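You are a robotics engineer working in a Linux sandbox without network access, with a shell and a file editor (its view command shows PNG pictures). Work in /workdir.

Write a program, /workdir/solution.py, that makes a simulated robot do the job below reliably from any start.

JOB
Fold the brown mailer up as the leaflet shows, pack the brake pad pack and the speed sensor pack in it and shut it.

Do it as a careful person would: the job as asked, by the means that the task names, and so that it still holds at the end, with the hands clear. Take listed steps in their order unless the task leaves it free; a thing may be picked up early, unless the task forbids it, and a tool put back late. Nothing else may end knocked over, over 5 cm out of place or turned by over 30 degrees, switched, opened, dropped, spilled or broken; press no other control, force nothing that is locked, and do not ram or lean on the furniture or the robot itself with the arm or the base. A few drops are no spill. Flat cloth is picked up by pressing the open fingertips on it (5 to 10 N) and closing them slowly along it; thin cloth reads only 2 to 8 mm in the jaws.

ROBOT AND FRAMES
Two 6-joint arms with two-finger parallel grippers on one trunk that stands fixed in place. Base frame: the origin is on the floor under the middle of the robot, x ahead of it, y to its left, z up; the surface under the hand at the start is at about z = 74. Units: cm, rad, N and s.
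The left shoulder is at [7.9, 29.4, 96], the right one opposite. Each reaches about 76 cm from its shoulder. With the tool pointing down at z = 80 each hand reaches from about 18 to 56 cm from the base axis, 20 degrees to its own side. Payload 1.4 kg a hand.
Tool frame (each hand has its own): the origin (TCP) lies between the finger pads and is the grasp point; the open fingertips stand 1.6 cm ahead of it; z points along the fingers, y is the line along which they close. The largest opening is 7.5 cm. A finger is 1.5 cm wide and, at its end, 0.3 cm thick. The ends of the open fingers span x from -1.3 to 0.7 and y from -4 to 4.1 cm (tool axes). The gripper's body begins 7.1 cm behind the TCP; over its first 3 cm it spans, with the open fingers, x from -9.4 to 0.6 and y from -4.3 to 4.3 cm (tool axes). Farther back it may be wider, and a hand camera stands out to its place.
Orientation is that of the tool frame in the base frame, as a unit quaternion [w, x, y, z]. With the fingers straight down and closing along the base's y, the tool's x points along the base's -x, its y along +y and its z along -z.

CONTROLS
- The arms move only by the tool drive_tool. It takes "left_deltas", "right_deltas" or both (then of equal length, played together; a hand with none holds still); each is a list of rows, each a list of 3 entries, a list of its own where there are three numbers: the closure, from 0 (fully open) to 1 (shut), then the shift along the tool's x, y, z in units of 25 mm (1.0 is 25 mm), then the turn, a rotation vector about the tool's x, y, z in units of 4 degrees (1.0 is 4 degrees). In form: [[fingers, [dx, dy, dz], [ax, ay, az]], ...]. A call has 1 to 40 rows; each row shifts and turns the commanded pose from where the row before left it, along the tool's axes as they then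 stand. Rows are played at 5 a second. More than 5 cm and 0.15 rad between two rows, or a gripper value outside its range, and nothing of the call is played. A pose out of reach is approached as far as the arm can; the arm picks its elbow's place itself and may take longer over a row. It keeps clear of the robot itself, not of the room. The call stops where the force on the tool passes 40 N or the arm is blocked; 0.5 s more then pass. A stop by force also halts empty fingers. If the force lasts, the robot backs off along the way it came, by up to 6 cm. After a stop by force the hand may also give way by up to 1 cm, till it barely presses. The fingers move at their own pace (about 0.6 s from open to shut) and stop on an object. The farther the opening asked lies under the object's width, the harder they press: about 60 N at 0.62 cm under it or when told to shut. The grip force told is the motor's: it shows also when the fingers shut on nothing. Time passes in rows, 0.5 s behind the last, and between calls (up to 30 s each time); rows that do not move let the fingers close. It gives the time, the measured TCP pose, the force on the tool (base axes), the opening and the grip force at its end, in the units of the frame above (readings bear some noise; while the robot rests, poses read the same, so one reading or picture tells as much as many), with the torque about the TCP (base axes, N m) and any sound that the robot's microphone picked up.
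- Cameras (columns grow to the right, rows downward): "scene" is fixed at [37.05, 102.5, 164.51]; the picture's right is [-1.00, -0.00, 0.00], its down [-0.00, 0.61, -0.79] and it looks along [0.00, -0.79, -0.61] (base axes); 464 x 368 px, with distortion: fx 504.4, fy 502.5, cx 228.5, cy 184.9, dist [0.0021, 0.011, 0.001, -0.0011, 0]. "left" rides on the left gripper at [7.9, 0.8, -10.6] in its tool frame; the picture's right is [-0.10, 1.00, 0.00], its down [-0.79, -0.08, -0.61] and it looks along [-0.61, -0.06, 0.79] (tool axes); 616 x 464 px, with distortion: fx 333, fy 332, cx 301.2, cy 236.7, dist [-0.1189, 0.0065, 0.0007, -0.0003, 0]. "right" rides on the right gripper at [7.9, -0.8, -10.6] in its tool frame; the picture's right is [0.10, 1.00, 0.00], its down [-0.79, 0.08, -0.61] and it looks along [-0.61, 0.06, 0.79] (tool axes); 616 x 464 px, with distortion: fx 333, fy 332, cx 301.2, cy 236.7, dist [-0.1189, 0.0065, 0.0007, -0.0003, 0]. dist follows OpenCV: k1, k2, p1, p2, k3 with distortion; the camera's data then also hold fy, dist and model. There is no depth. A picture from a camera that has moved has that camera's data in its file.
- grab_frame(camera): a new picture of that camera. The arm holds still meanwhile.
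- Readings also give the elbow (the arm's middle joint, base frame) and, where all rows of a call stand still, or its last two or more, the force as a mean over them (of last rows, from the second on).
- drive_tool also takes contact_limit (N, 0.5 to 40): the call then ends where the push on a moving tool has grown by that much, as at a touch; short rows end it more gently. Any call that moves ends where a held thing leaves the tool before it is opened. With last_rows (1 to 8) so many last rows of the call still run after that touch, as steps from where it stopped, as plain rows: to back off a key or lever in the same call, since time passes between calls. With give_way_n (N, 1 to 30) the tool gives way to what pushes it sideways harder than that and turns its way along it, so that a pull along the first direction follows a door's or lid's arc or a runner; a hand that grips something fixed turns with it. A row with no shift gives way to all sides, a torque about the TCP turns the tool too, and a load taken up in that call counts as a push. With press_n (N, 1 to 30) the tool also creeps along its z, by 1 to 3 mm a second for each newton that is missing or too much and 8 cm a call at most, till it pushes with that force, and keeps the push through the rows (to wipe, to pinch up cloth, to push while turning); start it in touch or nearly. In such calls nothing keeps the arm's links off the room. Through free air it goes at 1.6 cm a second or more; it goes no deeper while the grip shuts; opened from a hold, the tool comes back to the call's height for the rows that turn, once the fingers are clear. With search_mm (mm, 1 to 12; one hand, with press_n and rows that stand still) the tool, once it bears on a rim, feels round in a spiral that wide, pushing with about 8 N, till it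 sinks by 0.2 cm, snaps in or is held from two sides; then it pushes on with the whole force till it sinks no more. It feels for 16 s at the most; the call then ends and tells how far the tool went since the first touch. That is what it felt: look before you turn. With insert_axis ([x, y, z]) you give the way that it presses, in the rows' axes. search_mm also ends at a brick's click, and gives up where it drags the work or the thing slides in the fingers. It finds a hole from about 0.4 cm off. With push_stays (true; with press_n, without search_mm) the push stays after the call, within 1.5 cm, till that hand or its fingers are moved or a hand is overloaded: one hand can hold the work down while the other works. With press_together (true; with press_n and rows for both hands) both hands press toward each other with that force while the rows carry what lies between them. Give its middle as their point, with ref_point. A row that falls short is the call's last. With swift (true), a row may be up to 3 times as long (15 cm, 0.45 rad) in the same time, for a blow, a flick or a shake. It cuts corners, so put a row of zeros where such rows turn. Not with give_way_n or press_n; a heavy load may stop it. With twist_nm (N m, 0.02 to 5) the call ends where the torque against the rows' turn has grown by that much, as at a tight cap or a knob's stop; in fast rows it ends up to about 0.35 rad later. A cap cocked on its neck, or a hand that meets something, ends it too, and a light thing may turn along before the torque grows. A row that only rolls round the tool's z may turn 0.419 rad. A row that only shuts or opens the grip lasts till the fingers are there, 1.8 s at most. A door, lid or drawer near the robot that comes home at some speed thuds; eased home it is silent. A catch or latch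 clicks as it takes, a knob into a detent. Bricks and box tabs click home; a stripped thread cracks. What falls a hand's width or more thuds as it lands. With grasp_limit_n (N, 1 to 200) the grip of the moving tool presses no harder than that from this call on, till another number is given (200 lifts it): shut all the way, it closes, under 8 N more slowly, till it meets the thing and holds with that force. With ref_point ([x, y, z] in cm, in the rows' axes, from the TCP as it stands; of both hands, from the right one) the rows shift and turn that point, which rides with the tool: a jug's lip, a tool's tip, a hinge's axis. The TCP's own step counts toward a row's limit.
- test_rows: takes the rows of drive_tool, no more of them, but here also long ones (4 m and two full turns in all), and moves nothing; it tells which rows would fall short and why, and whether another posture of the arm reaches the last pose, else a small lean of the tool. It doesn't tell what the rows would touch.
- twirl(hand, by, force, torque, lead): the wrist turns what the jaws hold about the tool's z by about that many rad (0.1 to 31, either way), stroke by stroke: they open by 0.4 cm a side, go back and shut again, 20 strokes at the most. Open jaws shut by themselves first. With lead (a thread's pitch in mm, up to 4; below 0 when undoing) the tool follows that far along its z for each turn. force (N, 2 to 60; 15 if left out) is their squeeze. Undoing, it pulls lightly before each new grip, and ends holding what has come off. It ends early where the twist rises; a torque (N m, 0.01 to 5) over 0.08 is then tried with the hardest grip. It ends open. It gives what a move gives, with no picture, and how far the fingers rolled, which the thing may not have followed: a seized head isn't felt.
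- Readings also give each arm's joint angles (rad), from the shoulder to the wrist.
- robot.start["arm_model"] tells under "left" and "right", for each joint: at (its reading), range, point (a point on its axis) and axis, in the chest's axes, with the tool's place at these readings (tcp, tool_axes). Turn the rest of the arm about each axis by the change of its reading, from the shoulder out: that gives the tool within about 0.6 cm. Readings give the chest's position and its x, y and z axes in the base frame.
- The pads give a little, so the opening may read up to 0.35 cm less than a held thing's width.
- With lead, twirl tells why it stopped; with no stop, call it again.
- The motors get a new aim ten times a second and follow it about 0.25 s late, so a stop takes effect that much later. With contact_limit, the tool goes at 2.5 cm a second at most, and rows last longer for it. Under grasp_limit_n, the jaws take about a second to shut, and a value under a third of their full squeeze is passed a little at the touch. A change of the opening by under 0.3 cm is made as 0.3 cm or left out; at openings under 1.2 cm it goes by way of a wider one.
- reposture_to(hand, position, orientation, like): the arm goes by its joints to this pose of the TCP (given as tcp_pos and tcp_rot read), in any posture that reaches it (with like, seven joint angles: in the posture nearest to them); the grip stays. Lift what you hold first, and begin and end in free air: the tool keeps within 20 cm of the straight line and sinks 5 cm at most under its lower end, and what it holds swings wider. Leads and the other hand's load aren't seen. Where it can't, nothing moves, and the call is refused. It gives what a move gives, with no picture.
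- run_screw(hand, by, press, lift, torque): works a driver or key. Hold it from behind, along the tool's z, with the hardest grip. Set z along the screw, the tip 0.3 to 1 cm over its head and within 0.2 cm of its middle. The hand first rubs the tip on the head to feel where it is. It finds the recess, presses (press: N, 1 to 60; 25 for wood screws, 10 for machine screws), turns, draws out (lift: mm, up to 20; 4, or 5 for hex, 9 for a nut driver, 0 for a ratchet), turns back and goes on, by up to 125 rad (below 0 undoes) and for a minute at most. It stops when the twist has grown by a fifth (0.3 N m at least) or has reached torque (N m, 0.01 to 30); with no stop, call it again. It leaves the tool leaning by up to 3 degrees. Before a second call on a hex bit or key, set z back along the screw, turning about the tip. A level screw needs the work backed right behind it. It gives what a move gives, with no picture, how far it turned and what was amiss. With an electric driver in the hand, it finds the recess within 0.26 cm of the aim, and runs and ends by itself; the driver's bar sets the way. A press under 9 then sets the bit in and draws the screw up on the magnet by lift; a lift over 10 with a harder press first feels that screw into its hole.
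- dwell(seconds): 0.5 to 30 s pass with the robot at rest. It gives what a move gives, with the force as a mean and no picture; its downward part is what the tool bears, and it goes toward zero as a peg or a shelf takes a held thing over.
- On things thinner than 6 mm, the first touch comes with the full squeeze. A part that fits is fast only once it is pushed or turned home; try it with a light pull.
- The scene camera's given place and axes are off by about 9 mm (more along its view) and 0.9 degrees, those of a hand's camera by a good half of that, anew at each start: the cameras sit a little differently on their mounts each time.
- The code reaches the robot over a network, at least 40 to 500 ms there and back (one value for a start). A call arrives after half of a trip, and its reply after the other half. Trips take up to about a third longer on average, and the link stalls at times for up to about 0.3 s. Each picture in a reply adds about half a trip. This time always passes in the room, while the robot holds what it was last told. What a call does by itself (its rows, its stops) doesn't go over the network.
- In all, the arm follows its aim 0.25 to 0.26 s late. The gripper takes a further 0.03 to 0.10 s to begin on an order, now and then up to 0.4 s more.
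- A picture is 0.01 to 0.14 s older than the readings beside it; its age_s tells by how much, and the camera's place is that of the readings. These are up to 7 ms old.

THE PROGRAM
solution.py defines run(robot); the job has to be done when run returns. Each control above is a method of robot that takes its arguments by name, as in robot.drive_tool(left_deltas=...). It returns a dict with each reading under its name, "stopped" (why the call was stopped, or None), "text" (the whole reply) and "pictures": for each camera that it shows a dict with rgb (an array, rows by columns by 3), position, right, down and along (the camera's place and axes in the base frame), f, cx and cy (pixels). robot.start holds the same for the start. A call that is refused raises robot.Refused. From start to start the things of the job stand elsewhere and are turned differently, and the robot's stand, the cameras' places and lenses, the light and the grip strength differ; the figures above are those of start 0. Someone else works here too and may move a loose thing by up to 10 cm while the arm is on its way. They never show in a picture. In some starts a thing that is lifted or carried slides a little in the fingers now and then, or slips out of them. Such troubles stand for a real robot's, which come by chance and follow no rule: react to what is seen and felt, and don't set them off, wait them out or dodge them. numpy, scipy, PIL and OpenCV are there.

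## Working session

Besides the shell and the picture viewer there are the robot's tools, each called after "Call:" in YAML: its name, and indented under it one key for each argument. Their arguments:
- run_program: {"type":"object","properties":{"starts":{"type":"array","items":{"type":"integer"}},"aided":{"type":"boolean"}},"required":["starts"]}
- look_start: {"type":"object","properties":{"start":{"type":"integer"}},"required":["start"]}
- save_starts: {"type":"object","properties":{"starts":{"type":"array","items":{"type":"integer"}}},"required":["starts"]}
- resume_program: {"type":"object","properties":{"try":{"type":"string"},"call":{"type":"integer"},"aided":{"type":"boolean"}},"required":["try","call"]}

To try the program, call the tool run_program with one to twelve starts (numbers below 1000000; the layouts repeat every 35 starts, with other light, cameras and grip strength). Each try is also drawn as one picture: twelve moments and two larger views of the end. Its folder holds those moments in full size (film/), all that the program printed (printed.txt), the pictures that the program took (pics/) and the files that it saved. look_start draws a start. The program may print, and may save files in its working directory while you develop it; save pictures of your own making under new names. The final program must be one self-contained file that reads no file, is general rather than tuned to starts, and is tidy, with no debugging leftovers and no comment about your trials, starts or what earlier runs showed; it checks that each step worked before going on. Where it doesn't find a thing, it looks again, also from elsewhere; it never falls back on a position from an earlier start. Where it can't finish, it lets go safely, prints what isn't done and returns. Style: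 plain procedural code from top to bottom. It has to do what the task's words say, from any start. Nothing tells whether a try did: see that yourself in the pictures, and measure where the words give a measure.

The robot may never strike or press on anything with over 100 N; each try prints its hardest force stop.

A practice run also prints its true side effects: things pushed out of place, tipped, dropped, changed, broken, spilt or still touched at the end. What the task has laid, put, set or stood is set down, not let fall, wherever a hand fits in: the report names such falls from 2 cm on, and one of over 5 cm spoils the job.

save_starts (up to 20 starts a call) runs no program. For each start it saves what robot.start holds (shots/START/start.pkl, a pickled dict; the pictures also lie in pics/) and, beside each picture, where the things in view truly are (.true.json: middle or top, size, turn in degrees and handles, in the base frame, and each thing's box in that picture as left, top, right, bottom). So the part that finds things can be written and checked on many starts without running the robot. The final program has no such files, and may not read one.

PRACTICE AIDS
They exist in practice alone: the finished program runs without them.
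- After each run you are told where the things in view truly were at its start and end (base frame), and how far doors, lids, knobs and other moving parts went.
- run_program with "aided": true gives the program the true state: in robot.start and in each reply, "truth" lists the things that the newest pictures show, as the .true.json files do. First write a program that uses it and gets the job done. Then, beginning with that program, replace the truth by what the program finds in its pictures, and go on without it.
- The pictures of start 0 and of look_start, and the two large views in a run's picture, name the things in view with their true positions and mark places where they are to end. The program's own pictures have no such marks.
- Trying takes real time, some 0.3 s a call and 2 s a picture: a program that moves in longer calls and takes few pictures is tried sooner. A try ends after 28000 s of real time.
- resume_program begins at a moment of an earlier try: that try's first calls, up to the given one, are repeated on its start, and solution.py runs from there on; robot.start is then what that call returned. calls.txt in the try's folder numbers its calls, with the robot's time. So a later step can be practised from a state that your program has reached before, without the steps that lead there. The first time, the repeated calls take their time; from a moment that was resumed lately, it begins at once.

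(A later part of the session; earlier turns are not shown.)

View /workdir/runs/173_start2003/film.png

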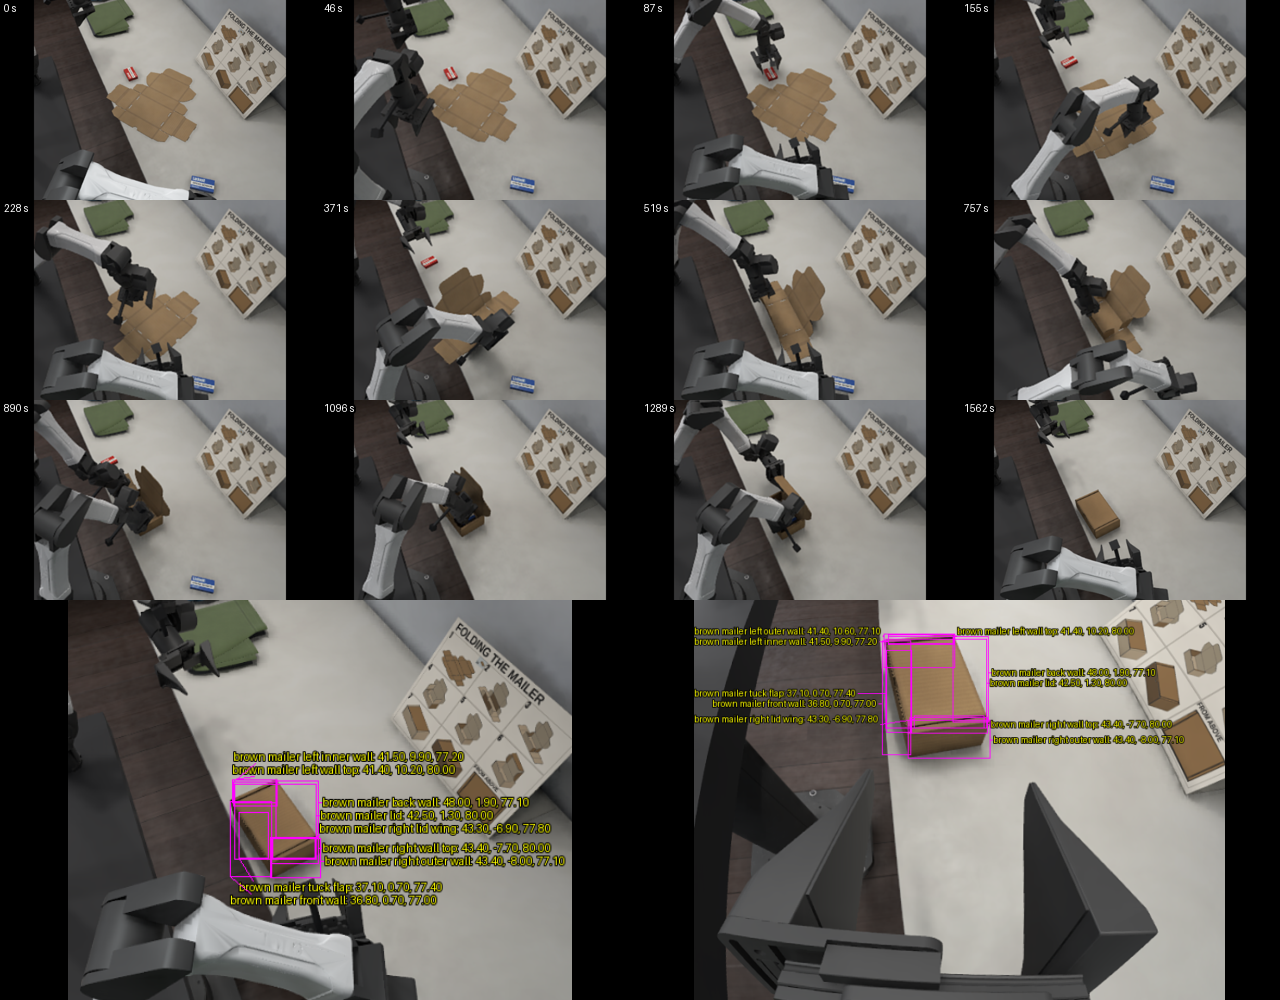

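```bash
cd /workdir; ls runs/173_start2003 runs/173_start2003/film; ls runs/173_start2003/pics | tail -5; cat > chk.py <<'E'
import sys,glob,cv2,numpy as np
rows=[]
for d in sorted(glob.glob('/workdir/runs/%s_*'%sys.argv[1])):
    fs=sorted([f for f in glob.glob(d+'/pics/*.png') if 'scene' not in f],key=lambda f:int(f.split('/')[-1].split('_')[0]))
    best=None
    for f in fs[len(fs)*2//3:]:
        im=cv2.imread(f); L=np.log(cv2.GaussianBlur(im.astype('f4'),(0,0),1)+8); y=L[...,1]-L[...,0]; r=L[...,2]-L[...,1]
        R=(r-y>.33)&(L.mean(2)>3.3); B=(y<-.25)&(r<-.1)
        if R.sum()>150 and B.sum()>150:
            a,b=np.argwhere(R).mean(0),np.argwhere(B).mean(0)
            if np.linalg.norm(a-b)<110 and (best is None or min(R.sum(),B.sum())>best[0]): best=(min(R.sum(),B.sum()),im,(a+b)/2)
    def crop(im,c,h=130):
        y,x=int(np.clip(c[0],h,im.shape[0]-h)),int(np.clip(c[1],h,im.shape[1]-h)); return cv2.resize(im[y-h:y+h,x-h:x+h],(230,230))
    A=crop(*best[1:]) if best else np.zeros((230,230,3),'u1')
    im=cv2.imread(fs[-1]); L=np.log(im.astype('f4')+8); C=(L[...,1]-L[...,0]>.25)&(L[...,2]-L[...,1]>0.05)
    E=crop(im,np.median(np.argwhere(C),0),150)
    t=np.hstack([A,E]); cv2.putText(t,d.split('start')[1],(4,18),0,.6,(0,255,255),2); rows.append(t)
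while len(rows)%3: rows.append(0*rows[0])
cv2.imwrite('/workdir/v/chk.png',np.vstack([np.hstack(rows[i:i+3]) for i in range(0,len(rows),3)]))
E
python3 chk.py 173
```

```text
runs/173_start2003:
calls.txt
film
film.png
pics
printed.txt
solution.py

runs/173_start2003/film:
00_0s.png
01_46s.png
02_87s.png
03_155s.png
04_228s.png
05_371s.png
06_519s.png
07_757s.png
08_890s.png
09_1096s.png
10_1289s.png
11_1562s.png
811_right.png
814_right.json
814_right.png
818_left.json
818_left.png
```

View /workdir/v/chk.png

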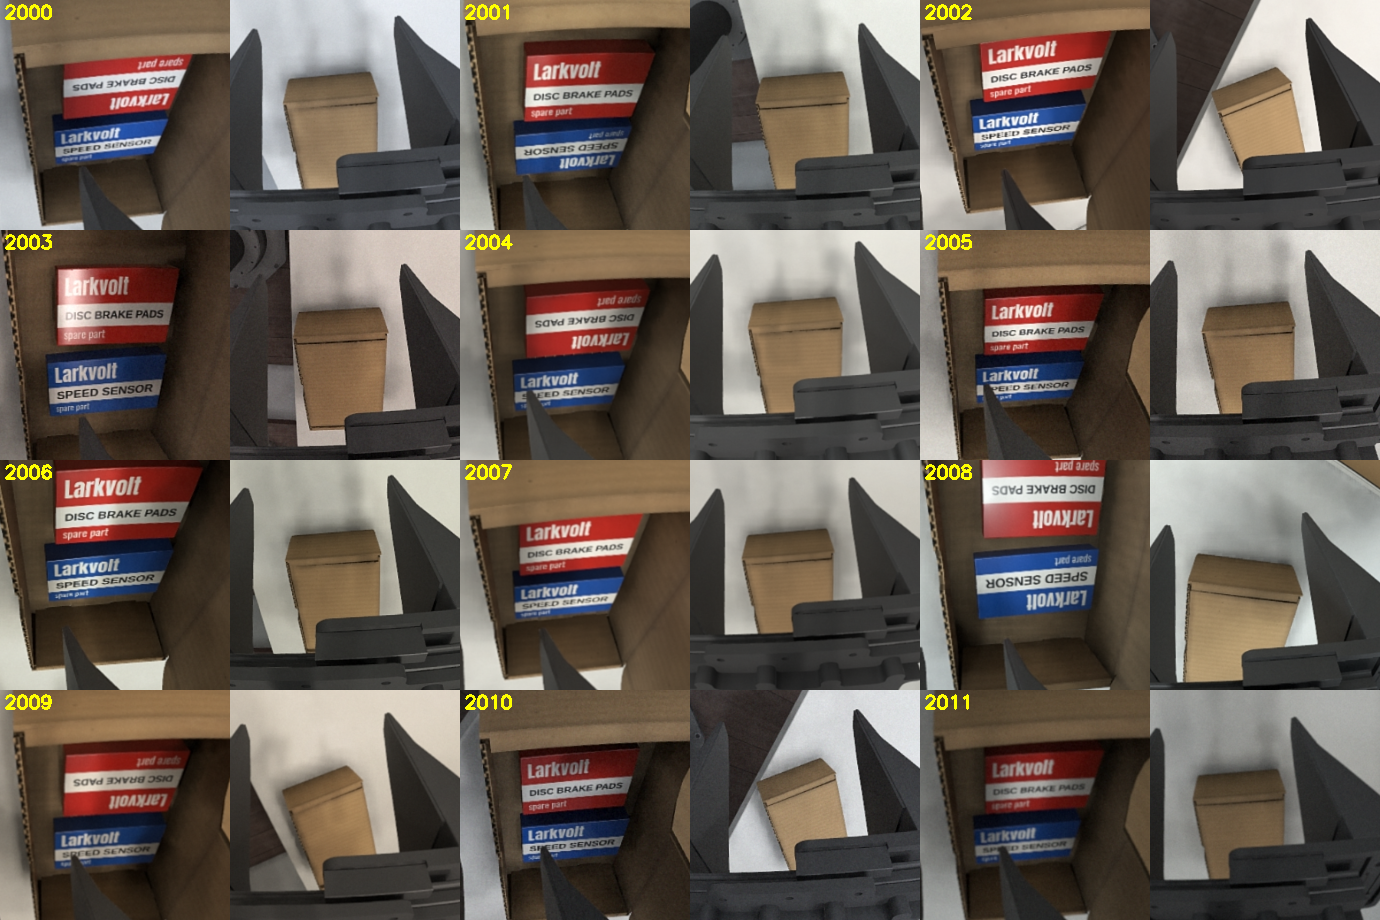

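Call:
run_program:
  starts: [2012,2013,2014,2015,2016,2017,2018,2019,2020,2021,2022,2023]

```text
start 2012: the program ran to its end; ended at 1433 s after 675 calls; force stops 0; side effects: none; picture: runs/174_start2012/film.png
truly, at the start (base frame, cm): brown mailer middle [36.0, 2.6, 74.1], turned -81.0 degrees; brake pad pack middle [48.6, 31.4, 74.8], turned -123.0 degrees; brown mailer inside top [36.4, 2.7, 74.3], turned -81.0 degrees; speed sensor pack middle [46.2, -37.2, 74.8], turned -73.0 degrees; brown mailer right inner wall middle [38.9, -15.8, 74.1], turned to 0.0 degrees (shut 90.0, open 0.0); brown mailer right wall top middle [38.4, -12.7, 74.1], turned to 0.0 degrees (shut 90.0, open 0.0); brown mailer right outer wall middle [37.9, -9.5, 74.1], turned to -0.0 degrees (shut 90.0, open 0.0); brown mailer right front ear middle [29.5, -10.1, 74.1], turned to -0.0 degrees (shut 90.0, open 0.0); brown mailer right back ear middle [46.1, -7.4, 74.1], turned to 0.0 degrees (shut 90.0, open 0.0); brown mailer front wall middle [27.6, 1.3, 74.1], turned to 0.0 degrees (shut 90.0, open 0.0); brown mailer right lid wing middle [54.4, -4.9, 74.1], turned to 0.0 degrees (shut 90.0, open 0.0); brown mailer back wall middle [44.5, 3.9, 74.1], turned to -0.0 degrees (shut 90.0, open 0.0); brown mailer lid middle [52.7, 5.2, 74.1], turned to -0.0 degrees (shut 90.0, open 0.0); leaflet middle [71.5, -17.5, 87.3], turned -98.0 degrees; brown mailer left front ear middle [25.9, 12.6, 74.1], turned to -0.0 degrees (shut 90.0, open 0.0); brown mailer left outer wall middle [34.1, 14.7, 74.1], turned to -0.0 degrees (shut 90.0, open 0.0)
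truly, at the end (base frame, cm): brown mailer right wall top middle [40.6, -9.0, 80.0], turned to 82.2 degrees (shut 90.0, open 0.0); brown mailer left wall top middle [40.9, 9.0, 80.0], turned to 81.6 degrees (shut 90.0, open 0.0); brown mailer right outer wall middle [40.6, -9.4, 77.1], turned to 89.6 degrees (shut 90.0, open 0.0); brown mailer right lid wing middle [40.6, -8.1, 77.6], turned to 94.0 degrees (shut 90.0, open 0.0); brown mailer left outer wall middle [40.9, 9.3, 77.1], turned to 89.6 degrees (shut 90.0, open 0.0); brown mailer left inner wall middle [40.9, 8.6, 77.2], turned to 97.6 degrees (shut 90.0, open 0.0); brown mailer left lid wing middle [40.9, 8.1, 77.6], turned to 93.3 degrees (shut 90.0, open 0.0); brown mailer lid middle [40.8, 0.0, 79.8], turned to 90.9 degrees (shut 90.0, open 0.0); brown mailer tuck flap middle [35.3, 0.1, 77.0], turned to 88.7 degrees (shut 90.0, open 0.0); brown mailer front wall middle [35.0, 0.1, 77.0], turned to 89.4 degrees (shut 90.0, open 0.0); brown mailer back wall middle [46.3, -0.1, 77.1], turned to 91.0 degrees (shut 90.0, open 0.0); leaflet middle [71.5, -17.5, 87.3], turned -98.0 degrees
truly, parts that move: brown mailer right inner wall turns from 90 (shut) to 0 (open) degrees: 0 at the start, 0 to 108.1 on the way, 97 at the end; brown mailer right wall top turns from 90 (shut) to 0 (open) degrees: 0 at the start, -1 to 99.2 on the way, 82.2 at the end; brown mailer right outer wall turns from 90 (shut) to 0 (open) degrees: -0 at the start, -0.1 to 90.5 on the way, 89.6 at the end; brown mailer right front ear turns from 90 (shut) to 0 (open) degrees: -0 at the start, -12.6 to 166.9 on the way, 89.5 at the end; brown mailer right back ear turns from 90 (shut) to 0 (open) degrees: 0 at the start, 0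 to 153.7 on the way, 89.5 at the end; brown mailer front wall turns from 90 (shut) to 0 (open) degrees: 0 at the start, -8.7 to 142.4 on the way, 89.4 at the end; brown mailer right lid wing turns from 90 (shut) to 0 (open) degrees: 0 at the start, 0 to 164.6 on the way, 94 at the end; brown mailer back wall turns from 90 (shut) to 0 (open) degrees: -0 at the start, -0 to 135 on the way, 91 at the end

start 2013: the program ran to its end; ended at 1310 s after 696 calls; force stops 1, the hardest at 40 N; side effects: none; picture: runs/174_start2013/film.png
truly, at the start (base frame, cm): brown mailer middle [39.9, 7.2, 74.1], turned 1.0 degrees; brake pad pack middle [30.4, 42.8, 74.8], turned -112.0 degrees; brown mailer inside top [39.9, 7.6, 74.3], turned 1.0 degrees; speed sensor pack middle [40.2, -24.2, 74.8], turned -63.0 degrees; brown mailer left front ear middle [28.6, -1.5, 74.1], turned to -0.0 degrees (shut 90.0, open 0.0); brown mailer left outer wall middle [27.7, 6.9, 74.1], turned to -0.0 degrees (shut 90.0, open 0.0); brown mailer left wall top middle [24.5, 6.9, 74.1], turned to -0.0 degrees (shut 90.0, open 0.0); brown mailer left inner wall middle [21.3, 6.8, 74.1], turned to -0.0 degrees (shut 90.0, open 0.0); brown mailer front wall middle [40.1, -1.3, 74.1], turned to 0.0 degrees (shut 90.0, open 0.0); brown mailer left back ear middle [28.3, 15.4, 74.1], turned to 0.0 degrees (shut 90.0, open 0.0); brown mailer left lid wing middle [29.3, 24.0, 74.1], turned to 0.0 degrees (shut 90.0, open 0.0); brown mailer back wall middle [39.8, 15.7, 74.1], turned to -0.0 degrees (shut 90.0, open 0.0); brown mailer lid middle [39.6, 24.1, 74.1], turned to -0.0 degrees (shut 90.0, open 0.0); brown mailer right front ear middle [51.6, -1.0, 74.1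], turned to -0.0 degrees (shut 90.0, open 0.0); brown mailer tuck flap middle [39.4, 32.1, 74.1], turned to -0.0 degrees (shut 90.0, open 0.0); brown mailer right outer wall middle [52.2, 7.4, 74.1], turned to -0.0 degrees (shut 90.0, open 0.0)
truly, at the end (base frame, cm): brown mailer right wall top middle [38.7, -9.2, 80.0], turned to 82.0 degrees (shut 90.0, open 0.0); brown mailer left wall top middle [39.4, 8.8, 80.0], turned to 81.3 degrees (shut 90.0, open 0.0); brown mailer left outer wall middle [39.4, 9.2, 77.1], turned to 89.6 degrees (shut 90.0, open 0.0); brown mailer right outer wall middle [38.6, -9.5, 77.1], turned to 89.6 degrees (shut 90.0, open 0.0); brown mailer left inner wall middle [39.4, 8.5, 77.2], turned to 97.9 degrees (shut 90.0, open 0.0); brown mailer right inner wall middle [38.7, -8.8, 77.2], turned to 97.2 degrees (shut 90.0, open 0.0); brown mailer right lid wing middle [38.7, -8.3, 77.6], turned to 91.8 degrees (shut 90.0, open 0.0); brown mailer left lid wing middle [39.4, 7.9, 77.6], turned to 93.3 degrees (shut 90.0, open 0.0); brown mailer lid middle [39.1, -0.2, 79.7], turned to 91.1 degrees (shut 90.0, open 0.0); brown mailer back wall middle [44.6, -0.4, 77.1], turned to 91.0 degrees (shut 90.0, open 0.0); brown mailer front wall middle [33.3, 0.1, 77.0], turned to 89.4 degrees (shut 90.0, open 0.0)
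truly, parts that move: brown mailer left front ear turns from 90 (shut) to 0 (open) degrees: -0 at the start, -27.8 to 170.1 on the way, 89.5 at the end; brown mailer left outer wall turns from 90 (shut) to 0 (open) degrees: -0 at the start, -2.4 to 90.5 on the way, 89.6 at the end; brown mailer left wall top turns from 90 (shut) to 0 (open) degrees: -0 at the start, -0.3 to 99.5 on the way, 81.3 at the end; brown mailer left inner wall turns from 90 (shut) to 0 (open) degrees: -0 at the start, -0.4 to 98.5 on the way, 97.9 at the end; brown mailer front wall turns from 90 (shut) to 0 (open) degrees: 0 at the start, -10 to 148.2 on the way, 89.4 at the end; brown mailer left back ear turns from 90 (shut) to 0 (open) degrees: 0 at the start, 0 to 157.3 on the way, 89.5 at the end; brown mailer left lid wing turns from 90 (shut) to 0 (open) degrees: 0 at the start, 0 to 163.8 on the way, 93.3 at the end; brown mailer back wall turns from 90 (shut) to 0 (open) degrees: -0 at the start, -0 to 135.6 on the way, 91 at the end
set the speed sensor pack aside: the fingers did not close on the pack

start 2014: the program ran to its end; ended at 1506 s after 761 calls; force stops 0; side effects: none; picture: runs/174_start2014/film.png
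truly, at the start (base frame, cm): brown mailer middle [36.9, 1.4, 74.1], turned -64.0 degrees; brake pad pack middle [37.2, 26.0, 74.8], turned 124.0 degrees; brown mailer inside top [37.2, 1.6, 74.3], turned -64.0 degrees; speed sensor pack middle [43.1, -28.3, 74.8], turned 129.0 degrees; brown mailer left wall top middle [30.1, 15.3, 74.1], turned to 0.0 degrees (shut 90.0, open 0.0); brown mailer left inner wall middle [28.8, 18.2, 74.1], turned to 0.0 degrees (shut 90.0, open 0.0); brown mailer left outer wall middle [31.5, 12.4, 74.1], turned to -0.0 degrees (shut 90.0, open 0.0); brown mailer left front ear middle [24.3, 8.1, 74.1], turned to -0.0 degrees (shut 90.0, open 0.0); brown mailer left back ear middle [39.5, 15.4, 74.1], turned to 0.0 degrees (shut 90.0, open 0.0); brown mailer left lid wing middle [47.7, 18.1, 74.1], turned to 0.0 degrees (shut 90.0, open 0.0); brown mailer front wall middle [29.2, -2.3, 74.1], turned to 0.0 degrees (shut 90.0, open 0.0); brown mailer back wall middle [44.6, 5.1, 74.1], turned to -0.0 degrees (shut 90.0, open 0.0); brown mailer lid middle [52.1, 8.8, 74.1], turned to -0.0 degrees (shut 90.0, open 0.0); brown mailer right outer wall middle [42.2, -9.6, 74.1], turned to -0.0 degrees (shut 90.0, open 0.0); brown mailer right front ear middle [34.3, -12.6, 74.1], turned to -0.0 degrees (shut 90.0, open 0.0); brown mailer right back ear middle [49.5, -5.3, 74.1], turned to 0.0 degrees (shut 90.0, open 0.0)
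truly, at the end (base frame, cm): brown mailer left wall top middle [40.5, 9.5, 80.0], turned to 80.9 degrees (shut 90.0, open 0.0); brown mailer right wall top middle [40.9, -8.6, 80.0], turned to 82.2 degrees (shut 90.0, open 0.0); brown mailer left outer wall middle [40.5, 9.8, 77.1], turned to 89.6 degrees (shut 90.0, open 0.0); brown mailer left lid wing middle [40.5, 8.6, 77.7], turned to 90.7 degrees (shut 90.0, open 0.0); brown mailer left inner wall middle [40.5, 9.1, 77.2], turned to 98.3 degrees (shut 90.0, open 0.0); brown mailer right outer wall middle [40.9, -8.9, 77.1], turned to 89.6 degrees (shut 90.0, open 0.0); brown mailer right lid wing middle [40.9, -7.7, 77.7], turned to 92.2 degrees (shut 90.0, open 0.0); brown mailer lid middle [40.7, 0.5, 79.8], turned to 90.4 degrees (shut 90.0, open 0.0); brown mailer tuck flap middle [35.3, 0.3, 77.1], turned to 89.1 degrees (shut 90.0, open 0.0); brown mailer front wall middle [35.0, 0.3, 77.0], turned to 89.4 degrees (shut 90.0, open 0.0); brown mailer back wall middle [46.3, 0.6, 77.1], turned to 91.0 degrees (shut 90.0, open 0.0); leaflet middle [76.1, 11.5, 87.3], turned -100.0 degrees
truly, parts that move: brown mailer left wall top turns from 90 (shut) to 0 (open) degrees: 0 at the start, -2.5 to 99.7 on the way, 80.9 at the end; brown mailer left inner wall turns from 90 (shut) to 0 (open) degrees: 0 at the start, 0 to 110.9 on the way, 98.3 at the end; brown mailer left outer wall turns from 90 (shut) to 0 (open) degrees: -0 at the start, -11 to 90.5 on the way, 89.6 at the end; brown mailer left front ear turns from 90 (shut) to 0 (open) degrees: -0 at the start, -11.8 to 165.9 on the way, 89.5 at the end; brown mailer left back ear turns from 90 (shut) to 0 (open) degrees: 0 at the start, 0 to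 158.7 on the way, 89.5 at the end; brown mailer left lid wing turns from 90 (shut) to 0 (open) degrees: 0 at the start, 0 to 161.5 on the way, 90.7 at the end; brown mailer front wall turns from 90 (shut) to 0 (open) degrees: 0 at the start, -10.6 to 142.3 on the way, 89.4 at the end; brown mailer back wall turns from 90 (shut) to 0 (open) degrees: -0 at the start, -0 to 135.9 on the way, 91 at the end

start 2015: the program ran to its end; ended at 1302 s after 717 calls; force stops 0; side effects: none; picture: runs/174_start2015/film.png
truly, at the start (base frame, cm): brown mailer middle [37.8, 3.8, 74.1], turned -87.0 degrees; brake pad pack middle [50.7, 41.8, 74.8], turned -24.0 degrees; brown mailer inside top [38.2, 3.8, 74.3], turned -87.0 degrees; speed sensor pack middle [52.2, -18.1, 74.8], turned -20.0 degrees; folded riding shorts middle [48.8, 79.0, 76.4], turned -89.0 degrees; folded riding shorts middle [48.1, 79.3, 74.8], turned -91.0 degrees; brown mailer right inner wall middle [39.0, -14.8, 74.1], turned to 0.0 degrees (shut 90.0, open 0.0); brown mailer left inner wall middle [36.7, 22.4, 74.1], turned to 0.0 degrees (shut 90.0, open 0.0); brown mailer right wall top middle [38.8, -11.6, 74.1], turned to 0.0 degrees (shut 90.0, open 0.0); brown mailer left wall top middle [36.9, 19.3, 74.1], turned to 0.0 degrees (shut 90.0, open 0.0); brown mailer right outer wall middle [38.6, -8.4, 74.1], turned to -0.0 degrees (shut 90.0, open 0.0)
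truly, at the end (base frame, cm): brown mailer right wall top middle [40.4, -9.1, 80.0], turned to 81.9 degrees (shut 90.0, open 0.0); brown mailer left wall top middle [40.6, 8.9, 80.0], turned to 80.8 degrees (shut 90.0, open 0.0); brown mailer right outer wall middle [40.4, -9.5, 77.1], turned to 89.6 degrees (shut 90.0, open 0.0); brown mailer right lid wing middle [40.4, -8.2, 77.7], turned to 92.3 degrees (shut 90.0, open 0.0); brown mailer left outer wall middle [40.6, 9.2, 77.1], turned to 89.6 degrees (shut 90.0, open 0.0); brown mailer right inner wall middle [40.4, -8.7, 77.2], turned to 97.3 degrees (shut 90.0, open 0.0); brown mailer left lid wing middle [40.6, 8.0, 77.7], turned to 92.0 degrees (shut 90.0, open 0.0); brown mailer left inner wall middle [40.6, 8.5, 77.2], turned to 98.4 degrees (shut 90.0, open 0.0); brown mailer lid middle [40.5, -0.1, 79.8], turned to 90.4 degrees (shut 90.0, open 0.0); brown mailer tuck flap middle [35.1, -0.1, 77.1], turned to 89.2 degrees (shut 90.0, open 0.0); brown mailer front wall middle [34.8, -0.1, 77.0], turned to 89.4 degrees (shut 90.0, open 0.0); brown mailer back wall middle [46.1, -0.2, 77.1], turned to 91.0 degrees (shut 90.0, open 0.0)
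truly, parts that move: brown mailer right inner wall turns from 90 (shut) to 0 (open) degrees: 0 at the start, 0 to 108 on the way, 97.3 at the end; brown mailer left inner wall turns from 90 (shut) to 0 (open) degrees: 0 at the start, 0 to 108.8 on the way, 98.4 at the end; brown mailer right wall top turns from 90 (shut) to 0 (open) degrees: 0 at the start, 0 to 99.4 on the way, 81.9 at the end; brown mailer left wall top turns from 90 (shut) to 0 (open) degrees: 0 at the start, 0 to 99.3 on the way, 80.8 at the end; brown mailer right outer wall turns from 90 (shut) to 0 (open) degrees: -0 at the start, -1.7 to 90.5 on the way, 89.6 at the end; brown mailer left outer wall turns from 90 (shut) to 0 (open) degrees: -0 at the start, -2 to 90.6 on the way, 89.6 at the end; brown mailer left front ear turns from 90 (shut) to 0 (open) degrees: -0 at the start, -24.8 to 172 on the way, 89.5 at the end; brown mailer left back ear turns from 90 (shut) to 0 (open) degrees: 0 at the start, 0 to 156.8 on the way, 89.5 at the end

start 2016: the program ran to its end; ended at 1398 s after 733 calls; force stops 1, the hardest at 40 N; side effects: none; picture: runs/174_start2016/film.png
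truly, at the start (base frame, cm): brown mailer middle [31.1, -1.4, 74.1], turned -100.0 degrees; brake pad pack middle [47.5, 24.2, 74.8], turned 67.0 degrees; brown mailer inside top [31.5, -1.5, 74.3], turned -100.0 degrees; speed sensor pack middle [53.4, -27.0, 74.8], turned -31.0 degrees; brown mailer left inner wall middle [34.3, 17.0, 74.1], turned to 0.0 degrees (shut 90.0, open 0.0); brown mailer left wall top middle [33.8, 13.9, 74.1], turned to 0.0 degrees (shut 90.0, open 0.0); brown mailer left outer wall middle [33.2, 10.7, 74.1], turned to -0.0 degrees (shut 90.0, open 0.0); brown mailer left back ear middle [41.4, 8.5, 74.1], turned to 0.0 degrees (shut 90.0, open 0.0); brown mailer left front ear middle [24.8, 11.3, 74.1], turned to -0.0 degrees (shut 90.0, open 0.0); brown mailer left lid wing middle [49.7, 5.9, 74.1], turned to 0.0 degrees (shut 90.0, open 0.0); brown mailer back wall middle [39.6, -2.9, 74.1], turned to -0.0 degrees (shut 90.0, open 0.0); brown mailer front wall middle [22.7, 0.0, 74.1], turned to 0.0 degrees (shut 90.0, open 0.0); brown mailer lid middle [47.8, -4.3, 74.1], turned to -0.0 degrees (shut 90.0, open 0.0); brown mailer tuck flap middle [55.7, -5.7, 74.1], turned to -0.0 degrees (shut 90.0, open 0.0); brown mailer right outer wall middle [29.1, -13.5, 74.1], turned to -0.0 degrees (shut 90.0, open 0.0); brown mailer right back ear middle [37.5, -14.2, 74.1], turned to 0.0 degrees (shut 90.0, open 0.0)
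truly, at the end (base frame, cm): brown mailer right wall top middle [40.8, -9.0, 80.0], turned to 83.4 degrees (shut 90.0, open 0.0); brown mailer left wall top middle [41.7, 9.0, 80.0], turned to 80.4 degrees (shut 90.0, open 0.0); brown mailer right outer wall middle [40.7, -9.4, 77.1], turned to 89.6 degrees (shut 90.0, open 0.0); brown mailer left outer wall middle [41.7, 9.3, 77.1], turned to 89.6 degrees (shut 90.0, open 0.0); brown mailer right lid wing middle [40.9, -8.1, 77.6], turned to 92.4 degrees (shut 90.0, open 0.0); brown mailer left inner wall middle [41.7, 8.6, 77.2], turned to 98.8 degrees (shut 90.0, open 0.0); brown mailer left lid wing middle [41.7, 8.1, 77.6], turned to 92.1 degrees (shut 90.0, open 0.0); brown mailer lid middle [41.3, 0.0, 79.7], turned to 91.3 degrees (shut 90.0, open 0.0); brown mailer front wall middle [35.6, 0.3, 77.0], turned to 89.5 degrees (shut 90.0, open 0.0); brown mailer tuck flap middle [35.9, 0.3, 77.0], turned to 88.2 degrees (shut 90.0, open 0.0); brown mailer back wall middle [46.8, -0.3, 77.1], turned to 91.0 degrees (shut 90.0, open 0.0); leaflet middle [75.8, -1.8, 87.3], turned -100.0 degrees
truly, parts that move: brown mailer left inner wall turns from 90 (shut) to 0 (open) degrees: 0 at the start, 0 to 107.7 on the way, 98.8 at the end; brown mailer left wall top turns from 90 (shut) to 0 (open) degrees: 0 at the start, 0 to 99.6 on the way, 80.4 at the end; brown mailer left outer wall turns from 90 (shut) to 0 (open) degrees: -0 at the start, -1.8 to 90.5 on the way, 89.6 at the end; brown mailer left back ear turns from 90 (shut) to 0 (open) degrees: 0 at the start, -0.2 to 158.9 on the way, 89.5 at the end; brown mailer left front ear turns from 90 (shut) to 0 (open) degrees: -0 at the start, -15.4 to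 166.6 on the way, 89.5 at the end; brown mailer left lid wing turns from 90 (shut) to 0 (open) degrees: 0 at the start, 0 to 162.8 on the way, 92.1 at the end; brown mailer back wall turns from 90 (shut) to 0 (open) degrees: -0 at the start, -0.1 to 136 on the way, 91 at the end; brown mailer front wall turns from 90 (shut) to 0 (open) degrees: 0 at the start, -10.1 to 143.6 on the way, 89.5 at the end
lock a side wall: the left hand was held up

start 2017: the program ran to its end; ended at 1089 s after 523 calls; force stops 0; side effects: none; picture: runs/174_start2017/film.png
truly, at the start (base frame, cm): brown mailer middle [39.9, -32.3, 74.1], turned -60.0 degrees; brake pad pack middle [75.1, -11.9, 74.8], turned -99.0 degrees; brown mailer inside top [40.2, -32.1, 74.3], turned -60.0 degrees; speed sensor pack middle [21.6, -43.8, 74.8], turned -8.0 degrees; brown mailer left front ear middle [26.9, -26.6, 74.1], turned to -0.0 degrees (shut 90.0, open 0.0); brown mailer front wall middle [32.5, -36.6, 74.1], turned to 0.0 degrees (shut 90.0, open 0.0); brown mailer left outer wall middle [33.8, -21.7, 74.1], turned to -0.0 degrees (shut 90.0, open 0.0); brown mailer left wall top middle [32.1, -18.9, 74.1], turned to -0.0 degrees (shut 90.0, open 0.0); brown mailer left inner wall middle [30.6, -16.2, 74.1], turned to -0.0 degrees (shut 90.0, open 0.0); brown mailer left back ear middle [41.4, -18.2, 74.1], turned to 0.0 degrees (shut 90.0, open 0.0); brown mailer back wall middle [47.3, -28.1, 74.1], turned to -0.0 degrees (shut 90.0, open 0.0); brown mailer right front ear middle [38.3, -46.5, 74.1], turned to -0.0 degrees (shut 90.0, open 0.0); brown mailer right outer wall middle [46.0, -43.0, 74.1], turned to -0.0 degrees (shut 90.0, open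 0.0); brown mailer right wall top middle [47.6, -45.8, 74.1], turned to 0.0 degrees (shut 90.0, open 0.0); brown mailer left lid wing middle [49.5, -14.9, 74.1], turned to 0.0 degrees (shut 90.0, open 0.0); brown mailer right back ear middle [52.9, -38.1, 74.1], turned to 0.0 degrees (shut 90.0, open 0.0)
truly, at the end (base frame, cm): brown mailer middle [49.3, -5.7, 74.2], turned -100.0 degrees; brake pad pack middle [27.7, -60.0, 74.8], turned -53.0 degrees; brown mailer inside top [49.7, -5.8, 74.3], turned -100.0 degrees; speed sensor pack middle [18.4, -46.4, 74.8], turned -28.0 degrees; brown mailer right front ear middle [41.2, -15.9, 76.9], turned to -6.0 degrees (shut 90.0, open 0.0); brown mailer right inner wall middle [46.0, -24.1, 74.2], turned to -0.0 degrees (shut 90.0, open 0.0); brown mailer right lid wing middle [58.3, -17.8, 84.2], turned to 0.4 degrees (shut 90.0, open 0.0); brown mailer right wall top middle [46.5, -21.0, 74.2], turned to 0.5 degrees (shut 90.0, open 0.0); brown mailer right back ear middle [52.7, -17.4, 77.4], turned to 41.7 degrees (shut 90.0, open 0.0); brown mailer right outer wall middle [47.1, -17.8, 74.2], turned to -0.1 degrees (shut 90.0, open 0.0); brown mailer left front ear middle [45.3, 6.6, 76.9], turned to -6.0 degrees (shut 90.0, open 0.0); brown mailer left inner wall middle [52.6, 12.6, 74.2], turned to -0.0 degrees (shut 90.0, open 0.0); brown mailer left wall top middle [52.0, 9.5, 74.2], turned to 0.1 degrees (shut 90.0, open 0.0); brown mailer front wall middle [43.5, -4.7, 77.0], turned to 85.9 degrees (shut 90.0, open 0.0); brown mailer tuck flap middle [63.8, -8.3, 91.2], turned to 0.1 degrees (shut 90.0, open 0.0); brown mailer lid middle [60.0, -7.7, 84.1], turned to -0.5 degrees (shut 90.0, open 0.0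)
truly, parts that move: brown mailer left front ear turns from 90 (shut) to 0 (open) degrees: -0 at the start, -18.4 to 1.4 on the way, -6 at the end; brown mailer front wall turns from 90 (shut) to 0 (open) degrees: 0 at the start, -9.9 to 144.5 on the way, 85.9 at the end; brown mailer left outer wall turns from 90 (shut) to 0 (open) degrees: -0 at the start, -0.7 to 3.3 on the way, 0.1 at the end; brown mailer left wall top turns from 90 (shut) to 0 (open) degrees: -0 at the start, -0 to 0.2 on the way, 0.1 at the end; brown mailer left inner wall turns from 90 (shut) to 0 (open) degrees: -0 at the start, -0 to -0 on the way, -0 at the end; brown mailer left back ear turns from 90 (shut) to 0 (open) degrees: 0 at the start, -15 to 1.4 on the way, -1.1 at the end; brown mailer back wall turns from 90 (shut) to 0 (open) degrees: -0 at the start, -4.7 to 135.9 on the way, 62.3 at the end; brown mailer right front ear turns from 90 (shut) to 0 (open) degrees: -0 at the start, -18.4 to 0.3 on the way, -6 at the end
raise the front and back walls: the mailer is not where it was
fold the back ear: the hands need more room for this
fold the back ear: the mailer is not where it was
fold the back ear: the mailer is not where it was
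Stopped: could not fold the back ear. Not done: fold ears, fold sides, pack both, fold lid, shut lid.

start 2018: the program ran to its end; ended at 1387 s after 748 calls; force stops 0; side effects: none; picture: runs/174_start2018/film.png
truly, at the start (base frame, cm): brown mailer middle [34.4, -35.6, 74.1], turned -16.0 degrees; brake pad pack middle [58.7, -14.8, 74.8], turned 137.0 degrees; brown mailer inside top [34.6, -35.2, 74.3], turned -16.0 degrees; speed sensor pack middle [17.8, -55.2, 74.8], turned 125.0 degrees; brown mailer left front ear middle [21.1, -40.5, 74.1], turned to -0.0 degrees (shut 90.0, open 0.0); brown mailer front wall middle [32.1, -43.8, 74.1], turned to 0.0 degrees (shut 90.0, open 0.0); brown mailer left outer wall middle [22.7, -32.2, 74.1], turned to -0.0 degrees (shut 90.0, open 0.0); brown mailer left wall top middle [19.6, -31.3, 74.1], turned to 0.0 degrees (shut 90.0, open 0.0); brown mailer left inner wall middle [16.5, -30.4, 74.1], turned to 0.0 degrees (shut 90.0, open 0.0); brown mailer right front ear middle [43.2, -46.8, 74.1], turned to -0.0 degrees (shut 90.0, open 0.0); brown mailer left back ear middle [25.7, -24.3, 74.1], turned to 0.0 degrees (shut 90.0, open 0.0); brown mailer right outer wall middle [46.2, -38.9, 74.1], turned to -0.0 degrees (shut 90.0, open 0.0); leaflet middle [55.8, -60.6, 87.3], turned -140.0 degrees; brown mailer back wall middle [36.8, -27.3, 74.1], turned to -0.0 degrees (shut 90.0, open 0.0)
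truly, at the end (base frame, cm): brown mailer right wall top middle [41.8, -15.0, 80.0], turned to 82.1 degrees (shut 90.0, open 0.0); brown mailer right outer wall middle [41.8, -15.3, 77.1], turned to 89.6 degrees (shut 90.0, open 0.0); brown mailer right lid wing middle [41.9, -14.1, 77.7], turned to 91.4 degrees (shut 90.0, open 0.0); brown mailer right inner wall middle [41.8, -14.6, 77.2], turned to 97.1 degrees (shut 90.0, open 0.0); brown mailer left wall top middle [42.9, 3.0, 80.0], turned to 81.0 degrees (shut 90.0, open 0.0); brown mailer lid middle [42.4, -6.0, 79.8], turned to 90.7 degrees (shut 90.0, open 0.0); brown mailer left outer wall middle [42.9, 3.4, 77.1], turned to 89.6 degrees (shut 90.0, open 0.0); brown mailer left lid wing middle [42.8, 2.2, 77.7], turned to 90.9 degrees (shut 90.0, open 0.0); brown mailer left inner wall middle [42.8, 2.6, 77.2], turned to 98.2 degrees (shut 90.0, open 0.0); brown mailer tuck flap middle [37.0, -5.7, 77.1], turned to 88.9 degrees (shut 90.0, open 0.0); brown mailer front wall middle [36.7, -5.6, 77.0], turned to 89.4 degrees (shut 90.0, open 0.0); brown mailer back wall middle [47.9, -6.3, 77.1], turned to 91.0 degrees (shut 90.0, open 0.0); leaflet middle [55.8, -60.6, 87.3], turned -140.0 degrees
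truly, parts that move: brown mailer left front ear turns from 90 (shut) to 0 (open) degrees: -0 at the start, -23.9 to 168.9 on the way, 89.5 at the end; brown mailer front wall turns from 90 (shut) to 0 (open) degrees: 0 at the start, -9.1 to 146.7 on the way, 89.4 at the end; brown mailer left outer wall turns from 90 (shut) to 0 (open) degrees: -0 at the start, -1 to 90.5 on the way, 89.6 at the end; brown mailer left wall top turns from 90 (shut) to 0 (open) degrees: 0 at the start, 0 to 99.5 on the way, 81 at the end; brown mailer left inner wall turns from 90 (shut) to 0 (open) degrees: 0 at the start, 0 to 98.7 on the way, 98.2 at the end; brown mailer right front ear turns from 90 (shut) to 0 (open) degrees: -0 at the start, -23.9 to 172 on the way, 89.5 at the end; brown mailer left back ear turns from 90 (shut) to 0 (open) degrees: 0 at the start, -0.2 to 156.4 on the way, 89.5 at the end; brown mailer right outer wall turns from 90 (shut) to 0 (open) degrees: -0 at the start, -1.8 to 90.5 on the way, 89.6 at the end

start 2019: the program ran to its end; ended at 1340 s after 713 calls; force stops 0; side effects: none; picture: runs/174_start2019/film.png
truly, at the start (base frame, cm): brown mailer middle [50.1, 2.2, 74.1], turned 147.0 degrees; brake pad pack middle [37.8, 26.7, 74.8], turned -13.0 degrees; brown mailer inside top [49.9, 1.9, 74.3], turned 147.0 degrees; speed sensor pack middle [39.7, -30.1, 74.8], turned -134.0 degrees; brown mailer right lid wing middle [32.1, -6.4, 74.1], turned to 0.0 degrees (shut 90.0, open 0.0); brown mailer lid middle [40.8, -12.0, 74.1], turned to -0.0 degrees (shut 90.0, open 0.0); brown mailer tuck flap middle [36.4, -18.7, 74.1], turned to -0.0 degrees (shut 90.0, open 0.0); brown mailer right back ear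 middle [35.9, 1.5, 74.1], turned to 0.0 degrees (shut 90.0, open 0.0); brown mailer right inner wall middle [34.5, 12.4, 74.1], turned to 0.0 degrees (shut 90.0, open 0.0); brown mailer back wall middle [45.4, -4.9, 74.1], turned to -0.0 degrees (shut 90.0, open 0.0); brown mailer right wall top middle [37.1, 10.7, 74.1], turned to 0.0 degrees (shut 90.0, open 0.0); brown mailer right outer wall middle [39.9, 8.9, 74.1], turned to -0.0 degrees (shut 90.0, open 0.0); brown mailer left lid wing middle [49.4, -17.7, 74.1], turned to 0.0 degrees (shut 90.0, open 0.0); brown mailer right front ear middle [45.1, 15.6, 74.1], turned to -0.0 degrees (shut 90.0, open 0.0); brown mailer left back ear middle [55.1, -11.1, 74.1], turned to 0.0 degrees (shut 90.0, open 0.0); brown mailer front wall middle [54.8, 9.4, 74.1], turned to 0.0 degrees (shut 90.0, open 0.0)
truly, at the end (base frame, cm): brown mailer right wall top middle [37.7, -8.9, 80.0], turned to 81.4 degrees (shut 90.0, open 0.0); brown mailer left wall top middle [38.0, 9.1, 80.0], turned to 81.4 degrees (shut 90.0, open 0.0); brown mailer right outer wall middle [37.7, -9.2, 77.1], turned to 89.6 degrees (shut 90.0, open 0.0); brown mailer left outer wall middle [38.0, 9.5, 77.1], turned to 89.6 degrees (shut 90.0, open 0.0); brown mailer right inner wall middle [37.7, -8.5, 77.2], turned to 97.8 degrees (shut 90.0, open 0.0); brown mailer right lid wing middle [37.7, -8.0, 77.6], turned to 92.6 degrees (shut 90.0, open 0.0); brown mailer left inner wall middle [38.0, 8.7, 77.2], turned to 97.8 degrees (shut 90.0, open 0.0); brown mailer left lid wing middle [38.0, 8.2, 77.6], turned to 92.4 degrees (shut 90.0, open 0.0); brown mailer lid middle [37.9, 0.1, 79.7], turned to 91.4 degrees (shut 90.0, open 0.0);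 brown mailer back wall middle [43.4, 0.0, 77.1], turned to 91.0 degrees (shut 90.0, open 0.0); brown mailer front wall middle [32.1, 0.2, 77.0], turned to 89.4 degrees (shut 90.0, open 0.0)
truly, parts that move: brown mailer right lid wing turns from 90 (shut) to 0 (open) degrees: 0 at the start, 0 to 163.9 on the way, 92.6 at the end; brown mailer lid turns from 90 (shut) to 0 (open) degrees: -0 at the start, -3.1 to 91.5 on the way, 91.4 at the end; brown mailer tuck flap turns from 90 (shut) to 0 (open) degrees: -0 at the start, -0 to 144.9 on the way, 88.2 at the end; brown mailer right back ear turns from 90 (shut) to 0 (open) degrees: 0 at the start, -0.5 to 152.8 on the way, 89.5 at the end; brown mailer right inner wall turns from 90 (shut) to 0 (open) degrees: 0 at the start, 0 to 109.8 on the way, 97.8 at the end; brown mailer back wall turns from 90 (shut) to 0 (open) degrees: -0 at the start, -0 to 135.3 on the way, 91 at the end; brown mailer right wall top turns from 90 (shut) to 0 (open) degrees: 0 at the start, 0 to 99.2 on the way, 81.4 at the end; brown mailer right outer wall turns from 90 (shut) to 0 (open) degrees: -0 at the start, -0.6 to 90.5 on the way, 89.6 at the end

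start 2020: the program ran to its end; ended at 1335 s after 691 calls; force stops 1, the hardest at 40 N; side effects: none; picture: runs/174_start2020/film.png
truly, at the start (base frame, cm): brown mailer middle [33.7, 7.6, 74.1], turned -118.0 degrees; brake pad pack middle [45.2, 33.6, 74.8], turned -168.0 degrees; brown mailer inside top [34.0, 7.5, 74.3], turned -118.0 degrees; speed sensor pack middle [40.0, -24.5, 74.8], turned -39.0 degrees; brown mailer right back ear middle [35.7, -6.4, 74.1], turned to 0.0 degrees (shut 90.0, open 0.0); brown mailer right wall top middle [26.4, -6.0, 74.1], turned to 0.0 degrees (shut 90.0, open 0.0); brown mailer right inner wall middle [24.9, -8.8, 74.1], turned to 0.0 degrees (shut 90.0, open 0.0); brown mailer left inner wall middle [42.4, 24.1, 74.1], turned to 0.0 degrees (shut 90.0, open 0.0); brown mailer right outer wall middle [27.9, -3.2, 74.1], turned to -0.0 degrees (shut 90.0, open 0.0); brown mailer left wall top middle [41.0, 21.3, 74.1], turned to 0.0 degrees (shut 90.0, open 0.0); brown mailer left front ear middle [31.6, 21.7, 74.1], turned to -0.0 degrees (shut 90.0, open 0.0); brown mailer left outer wall middle [39.4, 18.5, 74.1], turned to -0.0 degrees (shut 90.0, open 0.0); brown mailer right lid wing middle [43.9, -9.5, 74.1], turned to 0.0 degrees (shut 90.0, open 0.0); brown mailer right front ear middle [20.9, 1.5, 74.1], turned to -0.0 degrees (shut 90.0, open 0.0); brown mailer back wall middle [41.3, 3.6, 74.1], turned to -0.0 degrees (shut 90.0, open 0.0); brown mailer left back ear middle [46.5, 13.8, 74.1], turned to 0.0 degrees (shut 90.0, open 0.0)
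truly, at the end (base frame, cm): brown mailer right wall top middle [41.2, -8.9, 80.0], turned to 81.1 degrees (shut 90.0, open 0.0); brown mailer left wall top middle [41.6, 9.1, 80.0], turned to 80.7 degrees (shut 90.0, open 0.0); brown mailer right outer wall middle [41.2, -9.2, 77.1], turned to 89.6 degrees (shut 90.0, open 0.0); brown mailer left outer wall middle [41.6, 9.5, 77.1], turned to 89.6 degrees (shut 90.0, open 0.0); brown mailer right inner wall middle [41.2, -8.5, 77.2], turned to 98.1 degrees (shut 90.0, open 0.0); brown mailer right lid wing middle [41.3, -8.0, 77.6], turned to 92.2 degrees (shut 90.0, open 0.0); brown mailer left inner wall middle [41.6, 8.8, 77.2], turned to 98.5 degrees (shut 90.0, open 0.0); brown mailer left lid wing middle [41.6, 8.2, 77.6], turned to 92.4 degrees (shut 90.0, open 0.0); brown mailer lid middle [41.5, 0.1, 79.7], turned to 91.2 degrees (shut 90.0, open 0.0); brown mailer front wall middle [35.7, 0.2, 77.0], turned to 89.4 degrees (shut 90.0, open 0.0); brown mailer tuck flap middle [36.0, 0.2, 77.0], turned to 88.4 degrees (shut 90.0, open 0.0); brown mailer back wall middle [47.0, 0.0, 77.1], turned to 91.0 degrees (shut 90.0, open 0.0); leaflet middle [75.5, 7.3, 87.3], turned -79.0 degrees
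truly, parts that move: brown mailer right back ear turns from 90 (shut) to 0 (open) degrees: 0 at the start, 0 to 154.2 on the way, 89.5 at the end; brown mailer right wall top turns from 90 (shut) to 0 (open) degrees: 0 at the start, -1 to 98.9 on the way, 81.1 at the end; brown mailer right inner wall turns from 90 (shut) to 0 (open) degrees: 0 at the start, 0 to 110.6 on the way, 98.1 at the end; brown mailer left inner wall turns from 90 (shut) to 0 (open) degrees: 0 at the start, 0 to 107.4 on the way, 98.5 at the end; brown mailer right outer wall turns from 90 (shut) to 0 (open) degrees: -0 at the start, -1 to 90.5 on the way, 89.6 at the end; brown mailer left wall top turns from 90 (shut) to 0 (open) degrees: 0 at the start, 0 to 99.5 on the way, 80.7 at the end; brown mailer left front ear turns from 90 (shut) to 0 (open) degrees: -0 at the start, -16.8 to 169.2 on the way, 89.5 at the end; brown mailer left outer wall turns from 90 (shut) to 0 (open) degrees: -0 at the start, -2.1 to 90.5 on the way, 89.6 at the end

start 2021: the program ran to its end; ended at 2059 s after 952 calls; force stops 0; side effects: none; picture: runs/174_start2021/film.png
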